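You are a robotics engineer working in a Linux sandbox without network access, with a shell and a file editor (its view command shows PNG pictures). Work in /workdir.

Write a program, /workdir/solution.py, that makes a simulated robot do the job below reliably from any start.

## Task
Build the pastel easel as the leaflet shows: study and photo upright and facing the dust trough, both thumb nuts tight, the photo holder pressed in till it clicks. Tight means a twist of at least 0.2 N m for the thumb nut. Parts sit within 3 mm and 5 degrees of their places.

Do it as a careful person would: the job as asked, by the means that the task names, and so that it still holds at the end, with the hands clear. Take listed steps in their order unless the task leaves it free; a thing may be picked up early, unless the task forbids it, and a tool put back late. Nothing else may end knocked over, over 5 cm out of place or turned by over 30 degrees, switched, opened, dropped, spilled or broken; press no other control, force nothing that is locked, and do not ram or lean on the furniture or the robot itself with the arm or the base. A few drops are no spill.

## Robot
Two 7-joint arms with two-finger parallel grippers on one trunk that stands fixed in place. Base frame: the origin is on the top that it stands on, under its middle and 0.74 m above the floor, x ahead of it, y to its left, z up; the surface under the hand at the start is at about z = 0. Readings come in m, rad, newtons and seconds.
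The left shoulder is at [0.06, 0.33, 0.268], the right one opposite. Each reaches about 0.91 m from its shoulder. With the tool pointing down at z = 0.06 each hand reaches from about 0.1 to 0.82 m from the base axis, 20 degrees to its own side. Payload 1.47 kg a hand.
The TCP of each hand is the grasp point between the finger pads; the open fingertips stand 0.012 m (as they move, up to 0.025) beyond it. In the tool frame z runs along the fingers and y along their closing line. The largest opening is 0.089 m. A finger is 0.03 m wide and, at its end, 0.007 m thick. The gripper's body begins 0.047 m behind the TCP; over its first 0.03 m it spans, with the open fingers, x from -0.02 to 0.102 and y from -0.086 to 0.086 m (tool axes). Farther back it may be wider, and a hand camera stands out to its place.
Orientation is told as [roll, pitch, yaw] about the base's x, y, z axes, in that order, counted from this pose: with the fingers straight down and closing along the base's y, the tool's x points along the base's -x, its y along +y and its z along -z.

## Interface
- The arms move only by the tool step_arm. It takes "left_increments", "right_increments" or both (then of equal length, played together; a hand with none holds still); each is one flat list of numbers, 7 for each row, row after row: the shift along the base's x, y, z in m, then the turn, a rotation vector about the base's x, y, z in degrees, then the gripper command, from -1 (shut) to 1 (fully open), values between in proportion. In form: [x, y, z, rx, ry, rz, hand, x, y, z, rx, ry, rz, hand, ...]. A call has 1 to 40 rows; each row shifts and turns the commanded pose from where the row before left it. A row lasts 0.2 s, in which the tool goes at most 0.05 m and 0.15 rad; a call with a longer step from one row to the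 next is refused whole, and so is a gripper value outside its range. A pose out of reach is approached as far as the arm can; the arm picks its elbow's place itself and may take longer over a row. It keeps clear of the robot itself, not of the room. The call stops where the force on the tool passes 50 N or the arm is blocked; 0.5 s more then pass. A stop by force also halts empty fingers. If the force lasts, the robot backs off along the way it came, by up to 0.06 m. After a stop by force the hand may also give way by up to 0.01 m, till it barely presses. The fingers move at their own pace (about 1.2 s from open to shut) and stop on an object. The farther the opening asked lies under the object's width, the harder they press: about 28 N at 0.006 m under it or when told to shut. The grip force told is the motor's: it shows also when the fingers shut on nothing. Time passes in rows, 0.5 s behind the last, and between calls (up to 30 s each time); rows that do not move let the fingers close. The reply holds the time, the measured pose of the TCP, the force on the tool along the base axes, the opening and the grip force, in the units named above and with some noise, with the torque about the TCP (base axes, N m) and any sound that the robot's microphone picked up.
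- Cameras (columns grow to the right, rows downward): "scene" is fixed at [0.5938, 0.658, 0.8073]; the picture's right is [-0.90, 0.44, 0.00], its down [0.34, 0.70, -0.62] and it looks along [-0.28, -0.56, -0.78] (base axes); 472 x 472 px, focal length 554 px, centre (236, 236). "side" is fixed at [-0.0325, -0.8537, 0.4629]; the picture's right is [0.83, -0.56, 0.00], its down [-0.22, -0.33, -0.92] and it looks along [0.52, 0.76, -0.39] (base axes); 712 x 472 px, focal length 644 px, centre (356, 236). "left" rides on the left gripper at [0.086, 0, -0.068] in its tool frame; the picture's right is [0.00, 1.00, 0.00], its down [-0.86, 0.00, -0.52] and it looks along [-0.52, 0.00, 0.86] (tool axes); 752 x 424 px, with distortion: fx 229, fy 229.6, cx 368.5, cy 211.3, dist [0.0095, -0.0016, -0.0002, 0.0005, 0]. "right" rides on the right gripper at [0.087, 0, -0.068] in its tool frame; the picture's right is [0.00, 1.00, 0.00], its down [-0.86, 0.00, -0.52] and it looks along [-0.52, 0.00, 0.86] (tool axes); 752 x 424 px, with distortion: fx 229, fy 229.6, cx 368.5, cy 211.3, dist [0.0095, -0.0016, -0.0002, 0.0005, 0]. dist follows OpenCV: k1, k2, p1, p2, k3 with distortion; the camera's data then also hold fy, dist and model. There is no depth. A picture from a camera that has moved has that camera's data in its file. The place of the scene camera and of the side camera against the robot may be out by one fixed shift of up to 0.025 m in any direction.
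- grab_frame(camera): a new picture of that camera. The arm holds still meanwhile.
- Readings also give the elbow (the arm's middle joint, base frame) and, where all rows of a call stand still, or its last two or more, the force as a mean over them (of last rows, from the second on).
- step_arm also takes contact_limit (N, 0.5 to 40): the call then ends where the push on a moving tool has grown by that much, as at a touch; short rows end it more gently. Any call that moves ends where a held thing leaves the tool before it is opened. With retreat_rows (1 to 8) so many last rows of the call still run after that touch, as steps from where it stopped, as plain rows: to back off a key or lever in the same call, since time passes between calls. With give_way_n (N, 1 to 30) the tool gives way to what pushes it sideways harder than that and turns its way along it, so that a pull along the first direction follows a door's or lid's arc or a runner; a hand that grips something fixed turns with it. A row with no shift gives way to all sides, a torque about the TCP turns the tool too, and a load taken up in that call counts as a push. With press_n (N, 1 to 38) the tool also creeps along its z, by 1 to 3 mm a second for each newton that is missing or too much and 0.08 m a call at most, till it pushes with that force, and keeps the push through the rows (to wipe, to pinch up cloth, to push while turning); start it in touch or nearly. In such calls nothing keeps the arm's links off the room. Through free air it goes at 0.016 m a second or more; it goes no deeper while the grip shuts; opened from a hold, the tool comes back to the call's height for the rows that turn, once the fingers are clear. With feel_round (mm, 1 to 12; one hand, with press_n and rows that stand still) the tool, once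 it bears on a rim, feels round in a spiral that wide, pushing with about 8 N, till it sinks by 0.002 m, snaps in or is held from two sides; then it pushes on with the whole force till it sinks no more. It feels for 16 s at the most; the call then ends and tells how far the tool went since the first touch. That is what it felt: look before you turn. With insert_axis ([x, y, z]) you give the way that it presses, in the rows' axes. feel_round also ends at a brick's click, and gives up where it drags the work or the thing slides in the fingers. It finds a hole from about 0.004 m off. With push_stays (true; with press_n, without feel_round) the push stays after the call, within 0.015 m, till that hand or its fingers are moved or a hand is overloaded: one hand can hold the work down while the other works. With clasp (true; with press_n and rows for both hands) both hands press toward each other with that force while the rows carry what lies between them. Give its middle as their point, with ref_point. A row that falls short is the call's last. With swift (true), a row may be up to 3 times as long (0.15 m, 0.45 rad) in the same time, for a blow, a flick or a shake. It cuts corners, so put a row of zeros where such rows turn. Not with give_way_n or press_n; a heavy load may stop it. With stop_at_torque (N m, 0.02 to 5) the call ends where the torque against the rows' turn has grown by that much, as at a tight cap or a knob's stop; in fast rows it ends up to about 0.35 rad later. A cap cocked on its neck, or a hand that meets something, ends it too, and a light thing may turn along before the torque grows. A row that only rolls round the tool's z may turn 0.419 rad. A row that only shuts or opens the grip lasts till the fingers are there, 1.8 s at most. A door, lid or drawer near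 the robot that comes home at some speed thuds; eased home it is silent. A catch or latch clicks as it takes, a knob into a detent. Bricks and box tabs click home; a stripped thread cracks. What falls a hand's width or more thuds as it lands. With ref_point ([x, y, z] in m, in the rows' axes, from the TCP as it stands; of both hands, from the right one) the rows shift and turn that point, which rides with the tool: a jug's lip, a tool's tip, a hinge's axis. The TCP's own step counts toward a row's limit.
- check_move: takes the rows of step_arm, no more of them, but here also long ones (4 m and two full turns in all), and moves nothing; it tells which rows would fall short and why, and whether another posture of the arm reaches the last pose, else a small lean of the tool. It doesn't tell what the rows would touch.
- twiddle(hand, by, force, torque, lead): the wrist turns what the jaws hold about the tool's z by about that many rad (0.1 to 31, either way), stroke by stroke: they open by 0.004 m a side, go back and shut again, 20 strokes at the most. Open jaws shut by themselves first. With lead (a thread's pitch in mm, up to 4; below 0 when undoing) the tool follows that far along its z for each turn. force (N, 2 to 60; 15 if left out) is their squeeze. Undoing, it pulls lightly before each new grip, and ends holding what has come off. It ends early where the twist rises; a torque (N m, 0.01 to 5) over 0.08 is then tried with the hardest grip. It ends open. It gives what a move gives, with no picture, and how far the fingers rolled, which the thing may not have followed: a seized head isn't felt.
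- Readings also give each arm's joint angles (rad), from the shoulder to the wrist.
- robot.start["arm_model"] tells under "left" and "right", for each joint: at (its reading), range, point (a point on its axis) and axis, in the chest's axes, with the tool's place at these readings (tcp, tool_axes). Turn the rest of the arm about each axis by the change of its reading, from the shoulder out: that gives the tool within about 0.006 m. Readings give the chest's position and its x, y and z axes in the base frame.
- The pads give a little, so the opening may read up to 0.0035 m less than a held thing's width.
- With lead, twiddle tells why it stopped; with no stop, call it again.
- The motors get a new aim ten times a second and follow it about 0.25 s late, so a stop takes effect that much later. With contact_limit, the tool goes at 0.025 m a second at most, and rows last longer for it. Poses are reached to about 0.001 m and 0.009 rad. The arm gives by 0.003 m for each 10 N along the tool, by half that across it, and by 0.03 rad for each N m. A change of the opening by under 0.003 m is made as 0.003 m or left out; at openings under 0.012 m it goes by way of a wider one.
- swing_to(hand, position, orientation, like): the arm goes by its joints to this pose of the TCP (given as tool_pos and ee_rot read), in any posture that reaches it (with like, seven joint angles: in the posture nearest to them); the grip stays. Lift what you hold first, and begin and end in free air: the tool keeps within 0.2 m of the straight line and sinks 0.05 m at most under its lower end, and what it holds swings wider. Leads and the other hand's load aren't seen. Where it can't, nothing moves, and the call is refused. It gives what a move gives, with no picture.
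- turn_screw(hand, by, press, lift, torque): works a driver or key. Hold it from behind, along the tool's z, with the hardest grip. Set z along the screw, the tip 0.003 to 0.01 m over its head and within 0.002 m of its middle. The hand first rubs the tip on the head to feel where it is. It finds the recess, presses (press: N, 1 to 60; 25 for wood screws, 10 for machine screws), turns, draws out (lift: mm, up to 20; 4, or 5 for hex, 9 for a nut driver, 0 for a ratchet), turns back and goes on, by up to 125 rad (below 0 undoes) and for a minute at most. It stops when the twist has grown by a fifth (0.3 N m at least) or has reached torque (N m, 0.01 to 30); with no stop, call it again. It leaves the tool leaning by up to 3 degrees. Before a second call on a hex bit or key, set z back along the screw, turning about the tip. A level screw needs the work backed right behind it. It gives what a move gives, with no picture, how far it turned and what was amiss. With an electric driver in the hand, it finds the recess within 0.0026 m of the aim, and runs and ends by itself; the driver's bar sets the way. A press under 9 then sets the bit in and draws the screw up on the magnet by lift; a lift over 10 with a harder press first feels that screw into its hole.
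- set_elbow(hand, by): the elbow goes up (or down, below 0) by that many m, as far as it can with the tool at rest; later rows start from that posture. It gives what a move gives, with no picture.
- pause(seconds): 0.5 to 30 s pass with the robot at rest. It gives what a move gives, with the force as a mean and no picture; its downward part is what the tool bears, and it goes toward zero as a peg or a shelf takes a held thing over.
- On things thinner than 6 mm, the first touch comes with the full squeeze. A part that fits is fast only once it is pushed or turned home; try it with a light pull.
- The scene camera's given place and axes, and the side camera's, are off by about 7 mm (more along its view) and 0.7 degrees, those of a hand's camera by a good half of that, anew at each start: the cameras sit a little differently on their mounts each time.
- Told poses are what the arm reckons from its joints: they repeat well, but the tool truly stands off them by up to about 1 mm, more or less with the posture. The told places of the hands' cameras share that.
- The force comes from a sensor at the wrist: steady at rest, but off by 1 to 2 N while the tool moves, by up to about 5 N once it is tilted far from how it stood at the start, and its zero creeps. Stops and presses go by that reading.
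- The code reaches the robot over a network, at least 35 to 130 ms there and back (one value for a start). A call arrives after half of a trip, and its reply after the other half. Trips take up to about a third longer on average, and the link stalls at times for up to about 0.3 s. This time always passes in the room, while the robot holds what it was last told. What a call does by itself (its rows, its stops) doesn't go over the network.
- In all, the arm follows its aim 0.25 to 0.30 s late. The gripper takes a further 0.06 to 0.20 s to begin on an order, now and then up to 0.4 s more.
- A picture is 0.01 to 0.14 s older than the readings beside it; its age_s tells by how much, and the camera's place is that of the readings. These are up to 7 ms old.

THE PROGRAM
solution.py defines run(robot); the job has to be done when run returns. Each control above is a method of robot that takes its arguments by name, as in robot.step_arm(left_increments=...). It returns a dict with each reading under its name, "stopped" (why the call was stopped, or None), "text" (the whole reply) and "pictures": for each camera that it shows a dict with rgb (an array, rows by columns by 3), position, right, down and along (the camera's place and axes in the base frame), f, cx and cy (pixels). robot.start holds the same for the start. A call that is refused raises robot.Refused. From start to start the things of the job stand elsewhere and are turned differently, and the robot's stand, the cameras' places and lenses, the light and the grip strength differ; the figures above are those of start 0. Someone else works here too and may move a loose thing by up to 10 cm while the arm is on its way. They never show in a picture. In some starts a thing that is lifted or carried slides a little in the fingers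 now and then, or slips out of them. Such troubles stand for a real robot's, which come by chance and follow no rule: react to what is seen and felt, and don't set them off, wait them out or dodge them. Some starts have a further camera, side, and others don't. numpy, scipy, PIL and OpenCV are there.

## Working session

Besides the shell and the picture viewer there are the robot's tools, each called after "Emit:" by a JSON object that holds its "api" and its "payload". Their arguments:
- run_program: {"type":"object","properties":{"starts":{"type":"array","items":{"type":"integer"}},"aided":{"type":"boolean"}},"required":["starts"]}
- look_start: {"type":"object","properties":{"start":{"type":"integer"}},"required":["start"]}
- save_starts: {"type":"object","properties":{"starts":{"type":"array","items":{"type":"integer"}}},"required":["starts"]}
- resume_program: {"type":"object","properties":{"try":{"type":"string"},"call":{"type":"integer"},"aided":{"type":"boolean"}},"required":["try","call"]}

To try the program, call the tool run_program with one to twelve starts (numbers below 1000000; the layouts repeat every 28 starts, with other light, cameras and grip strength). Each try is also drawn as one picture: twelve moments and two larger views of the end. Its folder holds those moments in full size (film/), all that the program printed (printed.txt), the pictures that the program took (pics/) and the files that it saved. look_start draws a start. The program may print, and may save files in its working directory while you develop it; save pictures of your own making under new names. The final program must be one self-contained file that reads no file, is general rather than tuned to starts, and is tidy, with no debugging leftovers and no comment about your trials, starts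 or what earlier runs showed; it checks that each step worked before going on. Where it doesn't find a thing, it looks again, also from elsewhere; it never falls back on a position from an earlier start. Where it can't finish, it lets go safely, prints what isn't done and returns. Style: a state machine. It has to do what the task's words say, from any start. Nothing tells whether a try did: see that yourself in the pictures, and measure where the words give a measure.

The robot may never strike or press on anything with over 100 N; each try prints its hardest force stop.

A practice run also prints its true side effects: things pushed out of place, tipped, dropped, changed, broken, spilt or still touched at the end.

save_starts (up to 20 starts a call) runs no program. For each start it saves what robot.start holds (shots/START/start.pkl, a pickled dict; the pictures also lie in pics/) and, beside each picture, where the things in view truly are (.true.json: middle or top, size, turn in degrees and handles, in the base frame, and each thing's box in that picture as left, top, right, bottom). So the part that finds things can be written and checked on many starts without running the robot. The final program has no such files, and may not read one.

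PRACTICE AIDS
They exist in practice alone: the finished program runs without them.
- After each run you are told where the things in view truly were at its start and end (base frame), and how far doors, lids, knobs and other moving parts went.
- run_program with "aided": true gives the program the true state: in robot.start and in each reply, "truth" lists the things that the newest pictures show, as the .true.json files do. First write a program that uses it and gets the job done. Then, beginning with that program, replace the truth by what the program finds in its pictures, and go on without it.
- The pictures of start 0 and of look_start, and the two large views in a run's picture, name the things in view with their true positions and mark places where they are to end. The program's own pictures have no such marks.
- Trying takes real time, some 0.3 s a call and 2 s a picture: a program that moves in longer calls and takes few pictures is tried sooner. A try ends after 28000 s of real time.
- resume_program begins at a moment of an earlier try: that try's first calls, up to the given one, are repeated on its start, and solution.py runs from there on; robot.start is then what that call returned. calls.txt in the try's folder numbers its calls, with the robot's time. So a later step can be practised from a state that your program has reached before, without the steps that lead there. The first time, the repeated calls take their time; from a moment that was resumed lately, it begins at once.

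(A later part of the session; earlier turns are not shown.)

```bash
cd /workdir; cat runs/013_start11/log.txt | cut -d' ' -f2-
```

```text
      wait [-0.   0.  -0.1  0.   0.   0. ]
      wait [-0.   0.  -0.1  0.   0.   0. ]
cmd [  0.   0. -14.] [  0.15  -0.67 -14.4    0.     0.     0.  ]
      wait [  0.25  -0.66 -14.2    0.     0.     0.  ]
      wait [  0.25  -0.66 -14.3    0.     0.     0.  ]
      wait [  0.25  -0.66 -14.3    0.     0.     0.  ]
cmd [ 0.  0. -2.] [-0.29 -0.15 -2.3   0.    0.    0.  ]
      wait [-0.18 -0.23 -2.5   0.    0.    0.  ]
      wait [-0.17 -0.23 -2.4   0.    0.    0.  ]
      wait [-0.17 -0.23 -2.4   0.    0.    0.  ]
cmd [ 3.  0. -2.] [ 2.92 -0.51 -2.41  0.    0.    0.06]
      wait [ 2.74 -0.64 -2.41 -0.    0.   -0.06]
      wait [ 2.74 -0.64 -2.41 -0.    0.   -0.06]
      wait [ 2.74 -0.64 -2.41 -0.    0.   -0.06]
cmd [ 0.  0. -2.] [-0.65 -0.42 -2.7  -0.    0.   -0.06]
      wait [-0.47 -0.28 -2.5  -0.    0.   -0.06]
      wait [-0.47 -0.28 -2.6  -0.    0.   -0.06]
      wait [-0.47 -0.28 -2.5  -0.    0.   -0.06]
cmd [ 0.  3. -2.] [ 0.41  2.81 -2.3   0.    0.    0.06]
      wait [ 0.35  2.6  -2.2  -0.    0.   -0.06]
      wait [ 0.25  2.58 -2.2  -0.    0.   -0.06]
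      wait [ 0.25  2.58 -2.2  -0.    0.   -0.06]
cmd [ 0.  0. -2.] [-0.22 -0.54 -2.2  -0.    0.   -0.06]
      wait [-0.16 -0.33 -2.3  -0.    0.   -0.06]
      wait [-0.16 -0.33 -2.3  -0.    0.   -0.06]
      wait [-0.06 -0.31 -2.3  -0.    0.   -0.06]
cmd [ 0.25  0.   -2.  ] [-0.16 -0.33 -2.3  -0.    0.   -0.06]
cmd [ 0.5  0.  -2. ] [-0.16 -0.33 -2.3  -0.    0.   -0.06]
cmd [ 0.75  0.   -2.  ] [ 1.19 -0.5  -2.21 -0.    0.   -0.06]
cmd [ 1.  0. -2.] [ 1.19 -0.5  -2.21 -0.    0.   -0.06]
cmd [ 1.25  0.   -2.  ] [ 1.19 -0.5  -2.21 -0.    0.   -0.06]
cmd [ 1.5  0.  -2. ] [ 1.19 -0.5  -2.21 -0.    0.   -0.06]
cmd [ 1.75  0.   -2.  ] [ 1.19 -0.5  -2.21 -0.    0.   -0.06]
cmd [ 2.  0. -2.] [ 1.19 -0.5  -2.21 -0.    0.   -0.06]
cmd [ 2.25  0.   -2.  ] [ 2.09  0.16 -2.21 -0.    0.   -0.06]
cmd [ 2.  0. -2.] [ 1.99  0.15 -2.21 -0.    0.   -0.06]
cmd [ 1.75  0.   -2.  ] [ 1.04 -0.22 -2.01 -0.    0.   -0.06]
cmd [ 1.5  0.  -2. ] [ 1.04 -0.22 -2.01 -0.    0.   -0.06]
cmd [ 1.25  0.   -2.  ] [ 1.04 -0.22 -2.01 -0.    0.   -0.06]
cmd [ 1.  0. -2.] [ 1.04 -0.22 -2.01 -0.    0.   -0.06]
cmd [ 0.75  0.   -2.  ] [ 1.04 -0.22 -2.01 -0.    0.   -0.06]
cmd [ 0.5  0.  -2. ] [ 1.04 -0.22 -2.01 -0.    0.   -0.06]
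cmd [ 0.25  0.   -2.  ] [-0.47 -0.28 -2.   -0.    0.   -0.06]
cmd [ 0.  0. -2.] [-0.37 -0.27 -2.   -0.    0.   -0.06]
cmd [ 0.    0.25 -2.  ] [-0.37 -0.27 -2.   -0.    0.   -0.06]
cmd [ 0.   0.5 -2. ] [-0.37 -0.27 -2.   -0.    0.   -0.06]
cmd [ 0.    0.75 -2.  ] [-0.37 -0.27 -2.   -0.    0.   -0.06]
cmd [ 0.  1. -2.] [-0.37 -0.27 -2.   -0.    0.   -0.06]
cmd [ 0.    1.25 -2.  ] [-0.13  1.3  -2.1  -0.    0.   -0.06]
cmd [ 0.   1.5 -2. ] [-0.12  1.2  -2.   -0.    0.   -0.06]
cmd [ 0.    1.75 -2.  ] [-0.12  1.2  -2.1  -0.    0.   -0.06]
cmd [ 0.  2. -2.] [-0.12  1.2  -2.   -0.    0.   -0.06]
cmd [ 0.    2.25 -2.  ] [-0.12  1.2  -2.   -0.    0.   -0.06]
cmd [ 0.  2. -2.] [-0.12  1.2  -2.   -0.    0.   -0.06]
cmd [ 0.    1.75 -2.  ] [-0.13  1.3  -2.1  -0.    0.   -0.06]
cmd [ 0.   1.5 -2. ] [-0.12  1.2  -2.1  -0.    0.   -0.06]
cmd [ 0.    1.25 -2.  ] [-0.12  1.2  -2.1  -0.    0.   -0.06]
cmd [ 0.  1. -2.] [-0.12  1.2  -2.   -0.    0.   -0.06]
cmd [ 0.    0.75 -2.  ] [-0.39 -0.17 -2.3  -0.    0.   -0.06]
cmd [ 0.   0.5 -2. ] [-0.49 -0.18 -2.3  -0.    0.   -0.06]
cmd [ 0.    0.25 -2.  ] [-0.49 -0.18 -2.3  -0.    0.   -0.06]
cmd [ 0.  0. -2.] [-0.49 -0.18 -2.3  -0.    0.   -0.06]
cmd [ 0.    0.   -1.75] [-0.49 -0.18 -2.3  -0.    0.   -0.06]
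cmd [ 0.   0.  -1.5] [-0.49 -0.18 -2.3  -0.    0.   -0.06]
cmd [ 0.    0.   -1.25] [-0.49 -0.18 -2.3  -0.    0.   -0.06]
cmd [ 0.  0. -1.] [-0.49 -0.18 -2.3  -0.    0.   -0.06]
cmd [ 0.    0.   -0.75] [-0.48 -0.18 -0.9  -0.    0.   -0.06]
cmd [ 0.   0.  -0.5] [-0.48 -0.18 -1.   -0.    0.   -0.06]
cmd [ 0.    0.   -0.25] [-0.48 -0.18 -1.   -0.    0.   -0.06]
cmd [0. 0. 0.] [-0.48 -0.18 -1.   -0.    0.   -0.06]
cmd [0.   0.   0.25] [-0.48 -0.18 -1.   -0.    0.   -0.06]
cmd [0. 0. 0.] [-0.48 -0.18 -1.   -0.    0.   -0.06]
cmd [ 0.    0.   -0.25] [-0.48 -0.18 -1.   -0.    0.   -0.06]
cmd [ 0.   0.  -0.5] [-0.48 -0.18 -1.   -0.    0.   -0.06]
cmd [ 0.    0.   -0.75] [-0.48 -0.18 -1.   -0.    0.   -0.06]
cmd [ 0.  0. -1.] [-0.48 -0.18 -1.   -0.    0.   -0.06]
cmd [ 0.    0.   -1.25] [-0.48 -0.18 -1.   -0.    0.   -0.06]
cmd [ 0.   0.  -1.5] [-0.37 -0.27 -1.9  -0.    0.   -0.06]
cmd [ 0.    0.   -1.75] [-0.37 -0.27 -1.8  -0.    0.   -0.06]
cmd [ 0.  0. -2.] [-0.37 -0.27 -1.8  -0.    0.   -0.06]
cmd [ 2.  1. -1.] [ 1.79  0.21 -0.71 -0.    0.   -0.06] [-0.21 -0.79  0.29]
cmd [-1.  0. -4.] [-1.25  0.09 -3.99 -0.    0.   -0.06] [-0.25  0.09  0.01]
cmd [-4. -3. -4.] [-3.73 -3.18 -3.78 -0.    0.   -0.06] [ 0.27 -0.18  0.22]
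cmd [0. 0. 1.] [-0.01 -0.51  1.1  -0.    0.   -0.06] [-0.01 -0.51  0.1 ]
cmd [0. 1. 4.] [ 0.14  1.04  4.1  -0.    0.   -0.06] [0.14 0.04 0.1 ]
cmd [2. 2. 2.] [ 2.22  1.3   1.99 -0.    0.   -0.06] [ 0.22 -0.7  -0.01]
cmd [ 1.  4. -1.] [ 0.76  3.18 -1.3  -0.    0.   -0.06] [-0.24 -0.82 -0.3 ]
cmd [ 3.  3. -4.] [ 2.76  2.11 -4.21 -0.    0.   -0.06] [-0.24 -0.89 -0.21]
cmd [ 0.  4. -2.] [ 0.64  3.26 -1.9  -0.    0.   -0.06] [ 0.64 -0.74  0.1 ]
cmd [-3.  4.  1.] [-2.67  3.7   1.11 -0.    0.   -0.06] [ 0.33 -0.3   0.11]
cmd [ 1.  0. -2.] [ 0.22 -0.16 -1.9  -0.    0.   -0.06] [-0.78 -0.16  0.1 ]
cmd [ 4. -3. -1.] [ 3.74 -3.41 -0.92 -0.    0.   -0.06] [-0.26 -0.41  0.08]
cmd [-1. -2. -1.] [-1.06 -2.11 -1.09 -0.    0.   -0.06] [-0.06 -0.11 -0.09]
cmd [-2. -2. -4.] [-1.74 -2.94 -3.69 -0.    0.   -0.06] [ 0.26 -0.94  0.31]
cmd [-4. -4. -5.] [-3.96 -4.24 -4.98 -0.    0.   -0.06] [ 0.04 -0.24  0.02]
cmd [-1. -2. -2.] [-1.16 -2.13 -1.59 -0.    0.   -0.06] [-0.16 -0.13  0.41]
cmd [-3.  0.  1.] [-3.17  0.16  0.72 -0.    0.   -0.06] [-0.17  0.16 -0.28]
cmd [-2.  0.  4.] [-1.87 -0.23  3.51 -0.    0.   -0.06] [ 0.13 -0.23 -0.49]
cmd [1. 3. 1.] [ 1.42  2.38  0.49 -0.    0.   -0.06] [ 0.42 -0.62 -0.51]
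cmd [2. 4. 2.] [ 1.61  3.63  1.49 -0.    0.   -0.06] [-0.39 -0.37 -0.51]
cmd [3. 3. 2.] [ 2.85  2.32  1.69 -0.    0.   -0.06] [-0.15 -0.68 -0.31]
cmd [ 0.  4. -2.] [ 0.7   3.47 -2.3  -0.    0.   -0.06] [ 0.7  -0.53 -0.3 ]
cmd [1. 4. 1.] [ 0.62  3.46  0.7  -0.    0.   -0.06] [-0.38 -0.54 -0.3 ]
cmd [1. 1. 0.] [ 1.48  0.26 -0.31 -0.    0.   -0.06] [ 0.48 -0.74 -0.31]
cmd [0. 1. 2.] [ 0.19  0.74  2.   -0.    0.   -0.06] [ 0.19 -0.26  0.  ]
```

```bash
cd /workdir && ls -la && ls src runs && cat build.py && wc -l src/*
```

```text
total 136
drwxr-xr-x  9 agent agent  4096 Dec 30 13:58 .
drwxr-xr-x 22 root  root   4096 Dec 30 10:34 ..
drwxr-xr-x  2 agent agent  4096 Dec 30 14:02 __pycache__
-rw-r--r--  1 agent agent   123 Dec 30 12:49 build.py
-rw-r--r--  1 agent agent  2421 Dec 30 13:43 dev.py
-rw-r--r--  1 agent agent  2035 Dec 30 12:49 devlib.py
-rw-r--r--  1 agent agent    67 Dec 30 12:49 dims.py
-rw-r--r--  1 agent agent  3583 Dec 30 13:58 dv.py
-rw-r--r--  1 agent agent 46994 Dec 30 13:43 easel.py
-rwxr-xr-x  1 agent agent   317 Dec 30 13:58 lg
drwxr-xr-x  2 agent agent  4096 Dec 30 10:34 pics
drwxr-xr-x 21 agent agent  4096 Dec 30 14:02 runs
drwxr-xr-x 32 agent agent  4096 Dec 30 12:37 shots
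-rw-r--r--  1 agent agent  1071 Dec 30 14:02 solution.py
drwxr-xr-x  2 agent agent  4096 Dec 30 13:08 src
drwxr-xr-x  3 agent agent  4096 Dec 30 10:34 start0
-rw-r--r--  1 agent agent   701 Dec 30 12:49 t1.py
-rw-r--r--  1 agent agent  1217 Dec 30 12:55 t2.py
-rw-r--r--  1 agent agent  2189 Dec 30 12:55 t3.py
-rw-r--r--  1 agent agent  2046 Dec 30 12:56 t4.py
drwxr-xr-x  2 agent agent  4096 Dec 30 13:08 tmp
-rw-r--r--  1 agent agent  1370 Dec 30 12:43 vis.py
runs:
002_start1
004_start12
005_start10
006_start11
007_start11
008_start11
009_start17
009_start18
009_start3
009_start4
010_start10
010_start11
010_start3
011_start10
011_start11
011_start18
012_start10
012_start11
013_start11

src:
a_geom.py
b_parts.py
c_fit.py
e_arm.py
f_scene.py
g_steps.py
h_job.py
import glob
open('/workdir/easel.py','w').write(''.join(open(f).read() for f in sorted(glob.glob('/workdir/src/?_*.py'))))
  213 src/a_geom.py
   66 src/b_parts.py
  192 src/c_fit.py
  170 src/e_arm.py
   96 src/f_scene.py
  119 src/g_steps.py
  212 src/h_job.py
 1068 total
```

```bash
cd /workdir && cat src/a_geom.py src/b_parts.py
```

```text
import dataclasses
import enum
import functools
import itertools
import math

import cv2
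import numpy as np
from scipy.ndimage import maximum_filter
from scipy.spatial.transform import Rotation

MM = 0.001
DEG = math.pi / 180
X, Y, Z = np.eye(3)


# ---------------------------------------------------------------- poses (4 x 4 matrices)

def pose(rot=None, pos=(0, 0, 0)):
    m = np.eye(4)
    if rot is not None:
        m[:3, :3] = rot
    m[:3, 3] = pos
    return m


def shift(x=0.0, y=0.0, z=0.0):
    return pose(None, (x, y, z))


def turn(axis, angle):
    return pose(cv2.Rodrigues(np.asarray(axis, float) * angle)[0])


def at(x, y, z, yaw=0):
    """An upright pose from mm and degrees."""
    return shift(x * MM, y * MM, z * MM) @ turn(Z, yaw * DEG)


def twist(d):
    """The pose made of the shift d[:3] and the rotation vector d[3:]."""
    return pose(cv2.Rodrigues(np.asarray(d[3:], float))[0], d[:3])


def inv(m):
    return pose(m[:3, :3].T, -m[:3, :3].T @ m[:3, 3])


def apply(m, points):
    return np.asarray(points, float) @ m[:3, :3].T + m[:3, 3]


def rotvec(rot):
    return Rotation.from_matrix(rot[:3, :3]).as_rotvec()


def norm(v):
    return float(np.linalg.norm(v))


def unit(v):
    return v / np.maximum(np.linalg.norm(v, axis=-1, keepdims=True), 1e-12)


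def wrap(angle):
    return (angle + math.pi) % (2 * math.pi) - math.pi


def heading(m):
    """The direction of a pose's x axis on the table."""
    return math.atan2(m[1, 0], m[0, 0])


def level(m):
    """The pose set upright at the same place and heading."""
    return shift(*m[:3, 3]) @ turn(Z, heading(m))


def apart(a, b):
    """Distance and angle between two poses."""
    return norm(a[:3, 3] - b[:3, 3]), norm(rotvec(a[:3, :3] @ b[:3, :3].T))


def between(a, b, t):
    """The pose at the fraction t of the straight way from a to b."""
    rot = turn(rotvec(b[:3, :3] @ a[:3, :3].T), t)[:3, :3] @ a[:3, :3]
    return pose(rot, a[:3, 3] + t * (b[:3, 3] - a[:3, 3]))


# ---------------------------------------------------------------- shapes

def block(x, y, z):
    """A box from three extents in mm; a single number is a width about zero."""
    return np.array([(-e / 2, e / 2) if np.isscalar(e) else e for e in (x, y, z)], float).T * MM


def inside(points, boxes):
    hit = np.zeros(points.shape[:-1], bool)
    for lo, hi in boxes:
        hit |= ((points > lo) & (points < hi)).all(-1)
    return hit


def wire(box, step):
    """Points along the twelve edges of a box."""
    lines = []
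    for k in range(3):
        axes = [box[:, 0], box[:, 1], box[:, 2]]
        axes[k] = np.linspace(*box[:, k], 2 + int((box[1, k] - box[0, k]) / step))
        lines.append(np.stack(np.meshgrid(*axes), -1).reshape(-1, 3))
    return np.unique(np.concatenate(lines), axis=0)


class Shape:
    """A rigid thing made of blocks, less holes, plus rods (axis, from, to, radius in mm) on its own axes."""

    def __init__(self, blocks=(), holes=(), rods=(), seen=True):
        self.blocks, self.holes = list(blocks), list(holes)
        self.rods = [(axis, a * MM, b * MM, r * MM) for axis, a, b, r in rods]
        self.hull = list(self.blocks)
        for axis, a, b, r in self.rods:
            box = np.array([[-r] * 3, [r] * 3])
            box[:, axis] = a, b
            self.hull.append(box)
        self.lo = np.min([b[0] for b in self.hull], 0)
        self.hi = np.max([b[1] for b in self.hull], 0)
        self.middle = (self.lo + self.hi) / 2
        self.radius = norm(self.hi - self.middle)
        self.wire = np.concatenate([wire(box, 4 * MM) for box in self.hull])
        self.coarse = np.concatenate([wire(box, 20 * MM) for box in self.hull])
        rows = []
        if seen:
            rows += [row for box in self.blocks for row in self._box_edges(box, False)]
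            rows += [row for box in self.holes for row in self._box_edges(box, True)]
            rows += [row for rod in self.rods for row in self._rims(*rod)]
        self.edges = np.array(rows).reshape(-1, 5, 3)

    def _box_edges(self, box, is_hole):
        """Samples of the box's edges that are ridges of the whole solid, each as: point, tangent,
        the ways across the two faces that meet there, and the way to the darker side (or zero)."""
        size = box[1] - box[0]
        for k, (i, j) in enumerate(((1, 2), (0, 2), (0, 1))):
            count = int(np.clip(size[k] / (2.0 * MM), 1, 6 + size[k] / (9 * MM)))
            ei, ej = np.eye(3)[i], np.eye(3)[j]
            for si, sj, t in itertools.product((0, 1), (0, 1), range(count)):
                p = np.empty(3)
                p[i], p[j] = box[si, i], box[sj, j]
                p[k] = box[0, k] + size[k] * (t + 0.9) / (count + 0.8)
                corners = np.array([a * ei + b * ej for a in (-1, 1) for b in (-1, 1)])
                probes = p + 0.05 * MM * corners
                solid = inside(probes, self.blocks) & ~inside(probes, self.holes)
                if solid.sum() == 1:
                    way = corners[solid][0]
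                    dark = np.zeros(3)
                    if is_hole:
                        dark = (1 - 2 * si) * ei * (way[i] != 1 - 2 * si) + (1 - 2 * sj) * ej * (way[j] != 1 - 2 * sj)
                    yield p, np.eye(3)[k], ei * way[i] * size[i], ej * way[j] * size[j], dark

    def _rims(self, axis, a, b, r):
        e, u, v = np.roll(np.eye(3), -axis, 0)
        count = int(np.clip(r / (0.35 * MM), 8, 32))
        for (end, other), angle in itertools.product(((a, b), (b, a)), np.arange(count) * 2 * math.pi / count):
            out = u * math.cos(angle) + v * math.sin(angle)
            p = e * end + out * r
            if not self.holds(p + 0.05 * MM * (out + e * np.sign(end - other))):
                yield p, np.cross(e, out), -2 * r * out, e * (other - end), np.zeros(3)

    def holds(self, p):
        in_rod = any(a < p[axis] < b and norm(np.delete(p, axis)) < r for axis, a, b, r in self.rods)
        return in_rod or bool(inside(p, self.blocks))

    def outline(self, eye):
        """The edge samples, and the sides of the rods as seen from eye (own frame)."""
        rows = [self.edges]
        for axis, a, b, r in self.rods:
            e = np.eye(3)[axis]
            toward = eye * (1 - e)
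            c = min(r / max(norm(toward), 1e-6), 1.0)
            count = int(np.clip((b - a) / (2.0 * MM), 1, 6 + (b - a) / (9 * MM)))
            for side in (-1, 1):
                out = unit(toward) * c + side * np.cross(e, unit(toward)) * math.sqrt(1 - c * c)
                row = np.zeros((count, 5, 3))
                row[:, 0] = out * r + e * (a + (b - a) * (np.arange(count)[:, None] + 0.9) / (count + 0.8))
                row[:, 1] = e
                rows.append(row)
        return np.concatenate(rows)

    def hides(self, points, eye, grow):
        """Which points (own frame) the shape, grown by so much, hides from eye."""
        ray = eye - points
        ray = np.where(np.abs(ray) < 1e-9, 1e-9, ray)
        hidden = np.zeros(len(points), bool)
        for lo, hi in self.blocks:
            t0, t1 = (lo - grow - points) / ray, (hi + grow - points) / ray
            near, far = np.minimum(t0, t1).max(1), np.maximum(t0, t1).min(1)
            hidden |= (far > np.maximum(near, 0)) & (near < 1)
        for axis, a, b, r in self.rods:
            p, d = np.delete(points, axis, 1), np.delete(ray, axis, 1)
            dd, pd = (d * d).sum(1), (p * d).sum(1)
            root = np.sqrt(np.maximum(pd * pd - dd * ((p * p).sum(1) - (r + grow) ** 2), 0))
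            t0, t1 = (a - grow - points[:, axis]) / ray[:, axis], (b + grow - points[:, axis]) / ray[:, axis]
            near = np.maximum((-pd - root) / dd, np.minimum(t0, t1))
            far = np.minimum((-pd + root) / dd, np.maximum(t0, t1))
            hidden |= (far > np.maximum(near, 0)) & (near < 1)
        return hidden

    def distance(self, points):
        """Distance of points (own frame) from the shape's hull; below zero inside."""
        best = np.full(len(points), np.inf)
        for lo, hi in self.hull:
            d = np.maximum(lo - points, points - hi)
            best = np.minimum(best, np.linalg.norm(np.maximum(d, 0), axis=1) + np.minimum(d.max(1), 0))
        return best


# ---------------------------------------------------------------- the kit (mm; z up from each thing's foot)

def span(middle, width):
    return middle - width / 2, middle + width / 2


BASE_TOP, REST_TOP, STAND_TOP = 30, 12, 26
POST_X, FRAME_Y, FORK_X, FORK_Y, TROUGH_Y = 102, 35, 125, -55, -8
POST_FOOT, POST_TOP, STUD_TOP, RAIL_TOP = 10, 179, 206, 193

BASE = Shape([block(300, 160, (0, BASE_TOP))],
             [block(span(s * POST_X, 17), span(FRAME_Y, 19), (6, BASE_TOP)) for s in (-1, 1)]
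             + [block(span(s * FORK_X, 11), span(FORK_Y, 19), (6, BASE_TOP)) for s in (-1, 1)]
             + [block(172, span(TROUGH_Y, 34), (25, BASE_TOP))])
POST = Shape([block(26, 28, (20, 169)), block(16, 18, (0, 20))], [block((6, 13), 6.2, (20, 169))], [(2, 169, 196, 2.9)])
LEDGE = Shape([block(177, 22, (0, 28)), block(190, 5, (0, 28))])
STUDY = Shape([block(190, 5, (0, 120))])
RAIL = Shape([block(244, 28, (0, 14))],
             [block(span(s * POST_X, 7.4), 7.4, (0, 14)) for s in (-1, 1)] + [block(10, 10, (0, 14))])
NUT = Shape(rods=[(2, 4, 14, 12.8), (2, 0, 4, 7)])
HOLDER = Shape([block(32, 16, (11, 33)), block(9, 9, (0, 11))], [block(32, 2.8, (18, 33))])
PHOTO = Shape([block(87, 2.2, (0, 60))])
TROUGH = Shape([block(170, 32, (0, 22))])
FORK = Shape([block(16, 26, (16, 72)), block(10, 18, (0, 16))], [block(16, 14, (61, 72))])
STICK = Shape(rods=[(0, -140, 140, 6)])
STAND = Shape([block(214, 180, (0, STAND_TOP))], [block(span(60, 11), span(-17.5, 11), (10, STAND_TOP))])
REST = Shape([block(210, span(s * 55, 18), (0, REST_TOP)) for s in (-1, 1)])

ARM_ERROR = 0.4 * MM
EDGE_ERROR = 0.8
DOWN = pose(np.diag([-1.0, 1.0, -1.0]))
FULL_GAP = 0.0888


def fingertip(gap):
    """How far the fingertips stand beyond the TCP at an opening."""
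    return -0.0301 + math.sqrt(0.055 ** 2 - (min(gap, FULL_GAP) / 2 - 0.0088) ** 2)


def both_sides(x, y, z):
    return [block(x, y, z), block(x, (-y[1], -y[0]), z)]


@functools.lru_cache(maxsize=None)
def finger_shape(gap_mm):
    """What the hand hides from its own camera (tool frame)."""
    g, tip = gap_mm / 2, fingertip(gap_mm * MM) / MM
    return Shape(both_sides(34, (g - 0.5, g + 10), (tip - 62, tip + 1.5))
                 + both_sides(30, (g + 2, g + 20), (tip - 62, tip - 22))
                 + both_sides(44, (g - 1, g + 44), (-100, tip - 48)) + [block(50, 120, (-100, -44))], seen=False)


@functools.lru_cache(maxsize=None)
def hand_shape(gap_mm):
    """The room that the hand takes (tool frame): fingers, knuckles, body, wrist, and what is mounted on it."""
    g, tip = gap_mm / 2, fingertip(gap_mm * MM) / MM
    knuckle_y, knuckle_z = np.interp(gap_mm, (0, 31, 89), (53, 67, 87)), np.interp(gap_mm, (0, 31, 89), (-38, -42, -66))
    return Shape(both_sides(31, (g, g + 7), (tip - 12, tip)) + both_sides(31, (g, g + 14), (tip - 30, tip - 12))
                 + both_sides(31, (g, g + 22), (-50, tip - 30))
                 + both_sides(18, (g, (g + 22 + knuckle_y) / 2), (-80, tip - 40))
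                 + both_sides(18, (g, knuckle_y), (knuckle_z - 20, knuckle_z + 10))
                 + [block((-24, 30), 106, (-85, -45)), block(72, 104, (-150, -85)), block(76, 110, (-182, -150)),
                    block(84, 84, (-290, -182)), block((-58, -30), 36, (-119, -80)),
                    block((72, 107), 30, (-96, -58)), block((35, 85), 12, (-126, -84))], seen=False)
```

```bash
cd /workdir && cat src/c_fit.py src/e_arm.py
```

```text
# ---------------------------------------------------------------- seeing: fitting shapes to pictures

class View:
    """One picture, with the pose that the arm told for its camera and for its tool."""

    def __init__(self, picture, mount, tool=None, gap=0.0):
        self.rgb = np.asarray(picture['rgb'], np.float32)
        self.soft = cv2.GaussianBlur(self.rgb, (0, 0), 0.6)
        axes = np.array([picture['right'], picture['down'], picture['along']], float).T
        self.told = pose(Rotation.from_matrix(axes).as_matrix(), picture['position'])
        self.focal = np.array([picture['f'], picture.get('fy', picture['f'])], float)
        self.centre = np.array([picture['cx'], picture['cy']], float)
        self.dist = np.array(picture.get('dist', np.zeros(5)), float)
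        self.mount, self.tool, self.gap = mount, tool, gap
        self.fingers = None if tool is None else finger_shape(round(gap / MM))

    @property
    def camera(self):
        return self.told @ twist(self.mount.offset)

    def pixels(self, q):
        """Pixels of points given in the camera's frame."""
        xy = np.clip(q[..., :2] / np.maximum(q[..., 2:], 1e-3), -2.2, 2.2)
        x, y = xy[..., 0], xy[..., 1]
        k1, k2, p1, p2, k3 = self.dist
        r2 = x * x + y * y
        s = 1 + r2 * (k1 + r2 * (k2 + r2 * k3))
        bent = np.stack([x * s + 2 * p1 * x * y + p2 * (r2 + 2 * x * x),
                         y * s + p1 * (r2 + 2 * y * y) + 2 * p2 * x * y], -1)
        return bent * self.focal + self.centre

    def project(self, points):
        return self.pixels(apply(inv(self.camera), points))

    def shows(self, points, others=()):
        """Which points lie in the picture and are hidden neither by the fingers nor by the others."""
        camera = self.camera
        q = apply(inv(camera), points)
        uv = self.pixels(q)
        height, width = self.rgb.shape[:2]
        ok = (q[:, 2] > 0.02) & (uv > 4).all(1) & (uv[:, 0] < width - 5) & (uv[:, 1] < height - 5)
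        screens = [(o.shape, o.world(self), 0.5 * MM) for o in others]
        if self.fingers is not None:
            screens.append((self.fingers, self.tool, 0.0))
        for shape, where, grow in screens:
            if ok.any():
                back = inv(where)
                ok[ok] = ~shape.hides(apply(back, points[ok]), apply(back, camera[:3, 3]), grow)
        return ok

    def sample(self, uv, image=None):
        uv = np.asarray(uv, np.float32)
        flat = uv.reshape(-1, uv.shape[-2], 2)
        image = self.soft if image is None else image
        out = cv2.remap(image, flat, None, cv2.INTER_LINEAR, borderMode=cv2.BORDER_REPLICATE)
        return out.reshape(uv.shape[:-1] + image.shape[2:])


class Freedom:
    """How far something may lie off its supposed pose (mm and degrees, on the axes of the frame about),
    and how far it was found to."""

    def __init__(self, spread, about=np.eye(4)):
        self.spread = np.array(spread, float) * ([MM] * 3 + [DEG] * 3)
        self.about = about
        self.offset, self.doubt = np.zeros(6), self.spread


class Body:
    """A shape at a supposed pose: in the base frame or, for a thing in the hand, in the tool's frame.
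    Bodies that share a freedom move as one; a body with none stays where it is."""

    def __init__(self, shape, where, *freedoms, held=False):
        self.shape, self.prior, self.freedoms, self.held = shape, where, freedoms, held
        self.support, self.count = 0.0, 0

    @property
    def pose(self):
        where = self.prior
        for freedom in self.freedoms:
            where = freedom.about @ twist(freedom.offset) @ inv(freedom.about) @ where
        return where

    def world(self, view):
        return view.tool @ self.pose if self.held else self.pose


def loose(shape, where, spread, *shared):
    """A body that may shift and turn about its middle, on axes that are set upright."""
    return Body(shape, where, Freedom(spread, level(where @ shift(*shape.middle))), *shared)


def visible_edges(body, view, others):
    """The body's edge samples that the view shows well: points (own frame), normals in the picture,
    and which way the picture must darken along the normal (0 where it may go either way)."""
    where, camera = body.world(view), view.camera
    eye = apply(inv(where), camera[:3, 3])
    rows = body.shape.outline(eye)
    rows = rows[~body.shape.hides(rows[:, 0], eye, -0.02 * MM)]
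    rows = rows[view.shows(apply(where, rows[:, 0]), [o for o in others if o is not body])]
    to_camera = inv(camera) @ where
    points = rows[:, 0]
    uv = view.pixels(apply(to_camera, points))
    ways = view.pixels(apply(to_camera, points[:, None] + rows[:, 1:] * [[MM], [1], [1], [MM]])) - uv[:, None]
    normal = unit(ways[:, 0, ::-1] * [1, -1])
    across = (ways[:, 1:] * normal[:, None]).sum(-1)
    keep = np.linalg.norm(ways[:, 0], axis=1) > 0.12
    for face, other in ((2, 3), (3, 2)):
        seen = ((eye - points) * rows[:, other]).sum(1) < 0
        keep &= ~(seen & (np.abs(across[:, face - 2]) < 1.6) & (np.abs(across[:, face - 2]) > 0.4))
    return points[keep], normal[keep], np.sign(across[keep, 2])


def edge_profiles(view, uv, normal, dark, reach):
    """How strongly the colour changes across each sample, in half pixels along its normal: as it is, and
    against the brightness there."""
    steps = np.arange(-2 * reach - 2, 2 * reach + 3) * 0.5
    tangent = normal[:, ::-1] * [1, -1]
    colours = sum(view.sample(uv[:, None] + side * tangent[:, None] + steps[:, None] * normal[:, None])
                  for side in (-0.8, 0, 0.8)) / 3
    change = colours[:, 2:] - colours[:, :-2]
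    light = change.mean(-1)
    strength = np.sqrt(light ** 2 + 3 * change.var(-1))
    strength = np.where(light * dark[:, None] > 0, 0.3 * strength, strength)
    return strength, strength / (colours[:, 1:-1].mean(-1) + 15)


def find_edges(view, uv, normal, dark, reach):
    """For each sample: how far along its normal the picture's edge lies (pixels), and how clear it is."""
    strength, contrast = edge_profiles(view, uv, normal, dark, reach)
    left, mid, right = strength[:, :-2], strength[:, 1:-1], strength[:, 2:]
    steps = np.arange(-2 * reach, 2 * reach + 1) * 0.5
    clear = contrast[:, 1:-1] ** 2 / (contrast[:, 1:-1] ** 2 + 0.035 ** 2) * ((mid >= left) & (mid > right))
    best = (clear * contrast[:, 1:-1] ** 0.25 * np.exp(-0.5 * (steps / (0.7 * reach)) ** 2)).argmax(1)
    at = np.arange(len(uv)), best
    fine = 0.5 * (left[at] - right[at]) / np.minimum(left[at] - 2 * mid[at] + right[at], -1e-6)
    return steps[best] + 0.5 * np.clip(fine, -0.5, 0.5), clear[at]


def fit(bodies, views, others=(), reaches=(5, 4, 3, 2, 2, 2), calibrate=False):
    """Moves the bodies (and, to calibrate, the cameras' mounts) till their edges lie on those of the
    pictures. Each body is left with its support: the share of its visible edges that were found."""
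    free = list({id(f): f for b in bodies for f in b.freedoms}.values())
    if calibrate:
        free += list({id(v.mount): v.mount for v in views}.values())
    column = {id(f): 6 * i for i, f in enumerate(free)}
    slack = np.zeros((len(views), 3))
    spread = np.concatenate([f.spread for f in free] + [np.full(slack.size, ARM_ERROR if len(views) > 1 else 1e-6)])
    scene = list(bodies) + list(others)
    for step, reach in enumerate(reaches):
        if step % 3 == 0:
            samples = [(b, k, visible_edges(b, v, scene)) for b in bodies for k, v in enumerate(views)]
        normal_matrix = np.diag(spread ** -2.0)
        gradient = -np.concatenate([f.offset for f in free] + [slack.ravel()]) / spread ** 2
        tally = {id(b): np.zeros(2) for b in bodies}
        for body, k, (points, normal, dark) in samples:
            view = views[k]
            if len(points) < 3:
                continue
            camera = view.camera
            world = apply(body.world(view), points)
            q = apply(inv(camera), world + (0 if body.held else slack[k]))
            miss, clear = find_edges(view, view.pixels(q), normal, dark, reach)
            tally[id(body)] += (clear * np.exp(-0.5 * (miss / 0.9) ** 2)).sum(), len(points)
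            n = normal * view.focal
            by_camera = np.column_stack([n, -(n * q[:, :2]).sum(1) / q[:, 2]]) / q[:, 2:]
            by_world = by_camera @ camera[:3, :3].T
            rows = np.zeros((len(points), len(spread)))
            for freedom in body.freedoms:
                about = view.tool @ freedom.about if body.held else freedom.about
                by_own = by_world @ about[:3, :3]
                arm = apply(inv(about), world) - freedom.offset[:3]
                rows[:, column[id(freedom)]:][:, :6] = np.hstack([by_own, np.cross(arm, by_own)])
            if calibrate:
                rows[:, column[id(view.mount)]:][:, :6] = -np.hstack([by_camera, np.cross(q, by_camera)])
            if not body.held:
                rows[:, 6 * len(free) + 3 * k:][:, :3] = by_world
            weight = clear / (1 + (miss / (0.25 * reach)) ** 2) / EDGE_ERROR ** 2
            normal_matrix += rows.T @ (rows * weight[:, None])
            gradient += rows.T @ (weight * miss)
        covariance = np.linalg.inv(normal_matrix)
        change = covariance @ gradient
        for f in free:
            f.offset = f.offset + change[column[id(f)]:][:6]
        slack += change[6 * len(free):].reshape(-1, 3)
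    for body in bodies:
        found, body.count = tally[id(body)]
        body.support = found / max(body.count, 1)
    for f in free:
        f.doubt = np.sqrt(np.diag(covariance))[column[id(f)]:][:6]


# ---------------------------------------------------------------- the arms

STEP, TURN_STEP = 1.0 * MM, 0.009


class Setback(Exception):
    """A step did not go as it should."""


def hand_pose(position, yaw, lean=(0, 0, 0)):
    """A tool pose: fingers down, turned by yaw, then leant by a rotation vector."""
    return shift(*position) @ turn(lean, 1) @ turn(Z, yaw) @ DOWN


class Chain:
    """An arm's joints, to foresee its posture along a way."""

    def __init__(self, model, chest):
        self.zero, self.limits = np.array(model['at']), np.array(model['range'])
        self.points = apply(chest, model['point'])
        self.axes = unit(np.array(model['axis']) @ chest[:3, :3].T)
        self.tool = chest @ pose(Rotation.from_matrix(np.array(model['tool_axes']).T).as_matrix(), model['tcp'])
        self.shoulder = self.points[0]

    def forward(self, joints):
        """The tool's pose, and a point and the axis of each joint."""
        rot, pos = np.eye(3), np.zeros(3)
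        points, axes = np.empty((7, 3)), np.empty((7, 3))
        for k, (point, axis, angle) in enumerate(zip(self.points, self.axes, joints - self.zero)):
            points[k], axes[k] = rot @ point + pos, rot @ axis
            rot = rot @ cv2.Rodrigues(axis * angle)[0]
            pos = points[k] - rot @ point
        return pose(rot, pos) @ self.tool, points, axes

    def follow(self, joints, way):
        """The joint angles at each pose of a way, moving them as little as may be; None if out of reach."""
        out = []
        for goal in way:
            for _ in range(12):
                tool, points, axes = self.forward(joints)
                miss = np.concatenate([goal[:3, 3] - tool[:3, 3], cv2.Rodrigues(goal[:3, :3] @ tool[:3, :3].T)[0][:, 0]])
                if norm(miss[:3]) < 2 * MM and norm(miss[3:]) < 0.01:
                    break
                jacobian = np.vstack([np.cross(axes, tool[:3, 3] - points).T, axes.T])
                change = jacobian.T @ np.linalg.solve(jacobian @ jacobian.T + 1e-4 * np.eye(6), miss)
                joints = joints + change * min(1.0, 0.4 / np.abs(change).max())
            else:
                return None
            if self.leeway(joints) < 0:
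                return None
            out.append(joints)
        return out

    def leeway(self, joints):
        """The least angle left to any joint's end."""
        return float(np.minimum(joints - self.limits[:, 0], self.limits[:, 1] - joints).min())

    def forearm(self, joints):
        """Middles of the balls that hold the forearm and the wrist."""
        _, points, axes = self.forward(joints)
        return points[4] + np.arange(7)[:, None] * 0.05 * axes[4]

    def polar(self, tool):
        """A pose as bearing and distance from the shoulder, height, yaw and lean."""
        x, y, _ = tool[:3, 3] - self.shoulder
        lean = unit(np.cross(-Z, tool[:3, 2])) * math.acos(np.clip(-tool[2, 2], -1, 1))
        yaw = heading(turn(lean, -1) @ tool @ DOWN)
        return np.array([math.atan2(y, x), math.hypot(x, y), tool[2, 3], yaw, lean[0], lean[1]])

    def arcs(self, start, goal):
        """Ways round the shoulder from start to goal, the wrist turning the short way and the long way."""
        a, b = self.polar(start), self.polar(goal)
        short = wrap(b[3] - b[0] - a[3] + a[0])
        for wrist in (short, short - math.copysign(2 * math.pi, short)):
            b[3] = a[3] + b[0] - a[0] + wrist
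            d = np.abs(b - a)
            count = 1 + int(max(math.hypot(d[0] * max(a[1], b[1]), d[1]) / 0.03, (d[3] + norm(d[4:])) / 0.14))
            yield [hand_pose((self.shoulder[0] + r * math.cos(bearing), self.shoulder[1] + r * math.sin(bearing), z),
                             yaw, (lx, ly, 0)) for bearing, r, z, yaw, lx, ly in np.linspace(a, b, count + 1)]


class Arm:
    """One arm with its hand and camera."""

    def __init__(self, rig, side):
        self.rig, self.side = rig, side
        self.sign = 1 if side == 'left' else -1
        start = rig.reading
        chest = pose(np.array(start['chest axes']).T, start['chest position'])
        self.chain = Chain(rig.robot.start['arm_model'][side], chest)
        self.mount = Freedom((5, 5, 5, 0.6, 0.6, 0.6))
        self.grip = 1.0
        self.load = None

    def read(self, name):
        return np.array(self.rig.reading[f'{self.side}_{name}'], float)

    @property
    def pose(self):
        return pose(Rotation.from_euler('xyz', self.read('ee_rot')).as_matrix(), self.read('tool_pos')) @ DOWN

    @property
    def gap(self):
        return float(self.read('finger_gap'))

    @property
    def joints(self):
        return self.read('joint angles')

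    @property
    def force(self):
        return self.read('ft_force')

    def rows(self, way, pace=0.045, still=0):
        """The rows of step_arm that lead along a way of poses, at pace m a row at most."""
        rows, here = [], self.pose
        for goal in way:
            distance, angle = apart(goal, here)
            count = max(1, math.ceil(max(distance / pace, angle / 0.145) - 1e-6))
            step = np.concatenate([goal[:3, 3] - here[:3, 3], rotvec(goal @ inv(here)) / DEG]) / count
            rows += [[*map(float, step), self.grip]] * count
            here = goal
        return rows + [[0.0] * 6 + [self.grip]] * still

    def play(self, rows, **options):
        """Plays rows; returns why they were stopped, or None."""
        for k in range(0, len(rows), 40):
            flat = [x for row in rows[k:k + 40] for x in row]
            stopped = self.rig.call('step_arm', **{f'{self.side}_increments': flat}, **options)['stopped']
            if stopped:
                return stopped
        return None

    def move(self, *way, pace=0.045, still=1, **options):
        return self.play(self.rows(way, pace, still), **options)

    def can_follow(self, way):
        """Asks the robot whether it can go along a way."""
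        picks = np.unique(np.linspace(0, len(way) - 1, min(len(way), 40)).round().astype(int))
        rows, here = [], self.pose
        for goal in (way[k] for k in picks):
            rows += [*map(float, goal[:3, 3] - here[:3, 3]), *map(float, rotvec(goal @ inv(here)) / DEG), self.grip]
            here = goal
        return 'fall short' not in self.rig.robot.check_move(**{f'{self.side}_increments': rows})['text']

    def set_gap(self, gap):
        self.grip = float(np.clip(2 * gap / FULL_GAP - 1, -1, 1))
        self.play(self.rows([], still=1))

    def look(self):
        picture = self.rig.robot.grab_frame(camera=self.side)['pictures'][self.side]
        return View(picture, self.mount, self.pose, self.gap)


class Rig:
    """The robot, with its latest reading."""

    def __init__(self, robot):
        self.robot, self.reading = robot, robot.start
        self.left, self.right = Arm(self, 'left'), Arm(self, 'right')
        self.arms = self.left, self.right

    def call(self, name, **arguments):
        self.reading = getattr(self.robot, name)(**arguments)
        return self.reading

    def other(self, arm):
        return self.right if arm is self.left else self.left
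```

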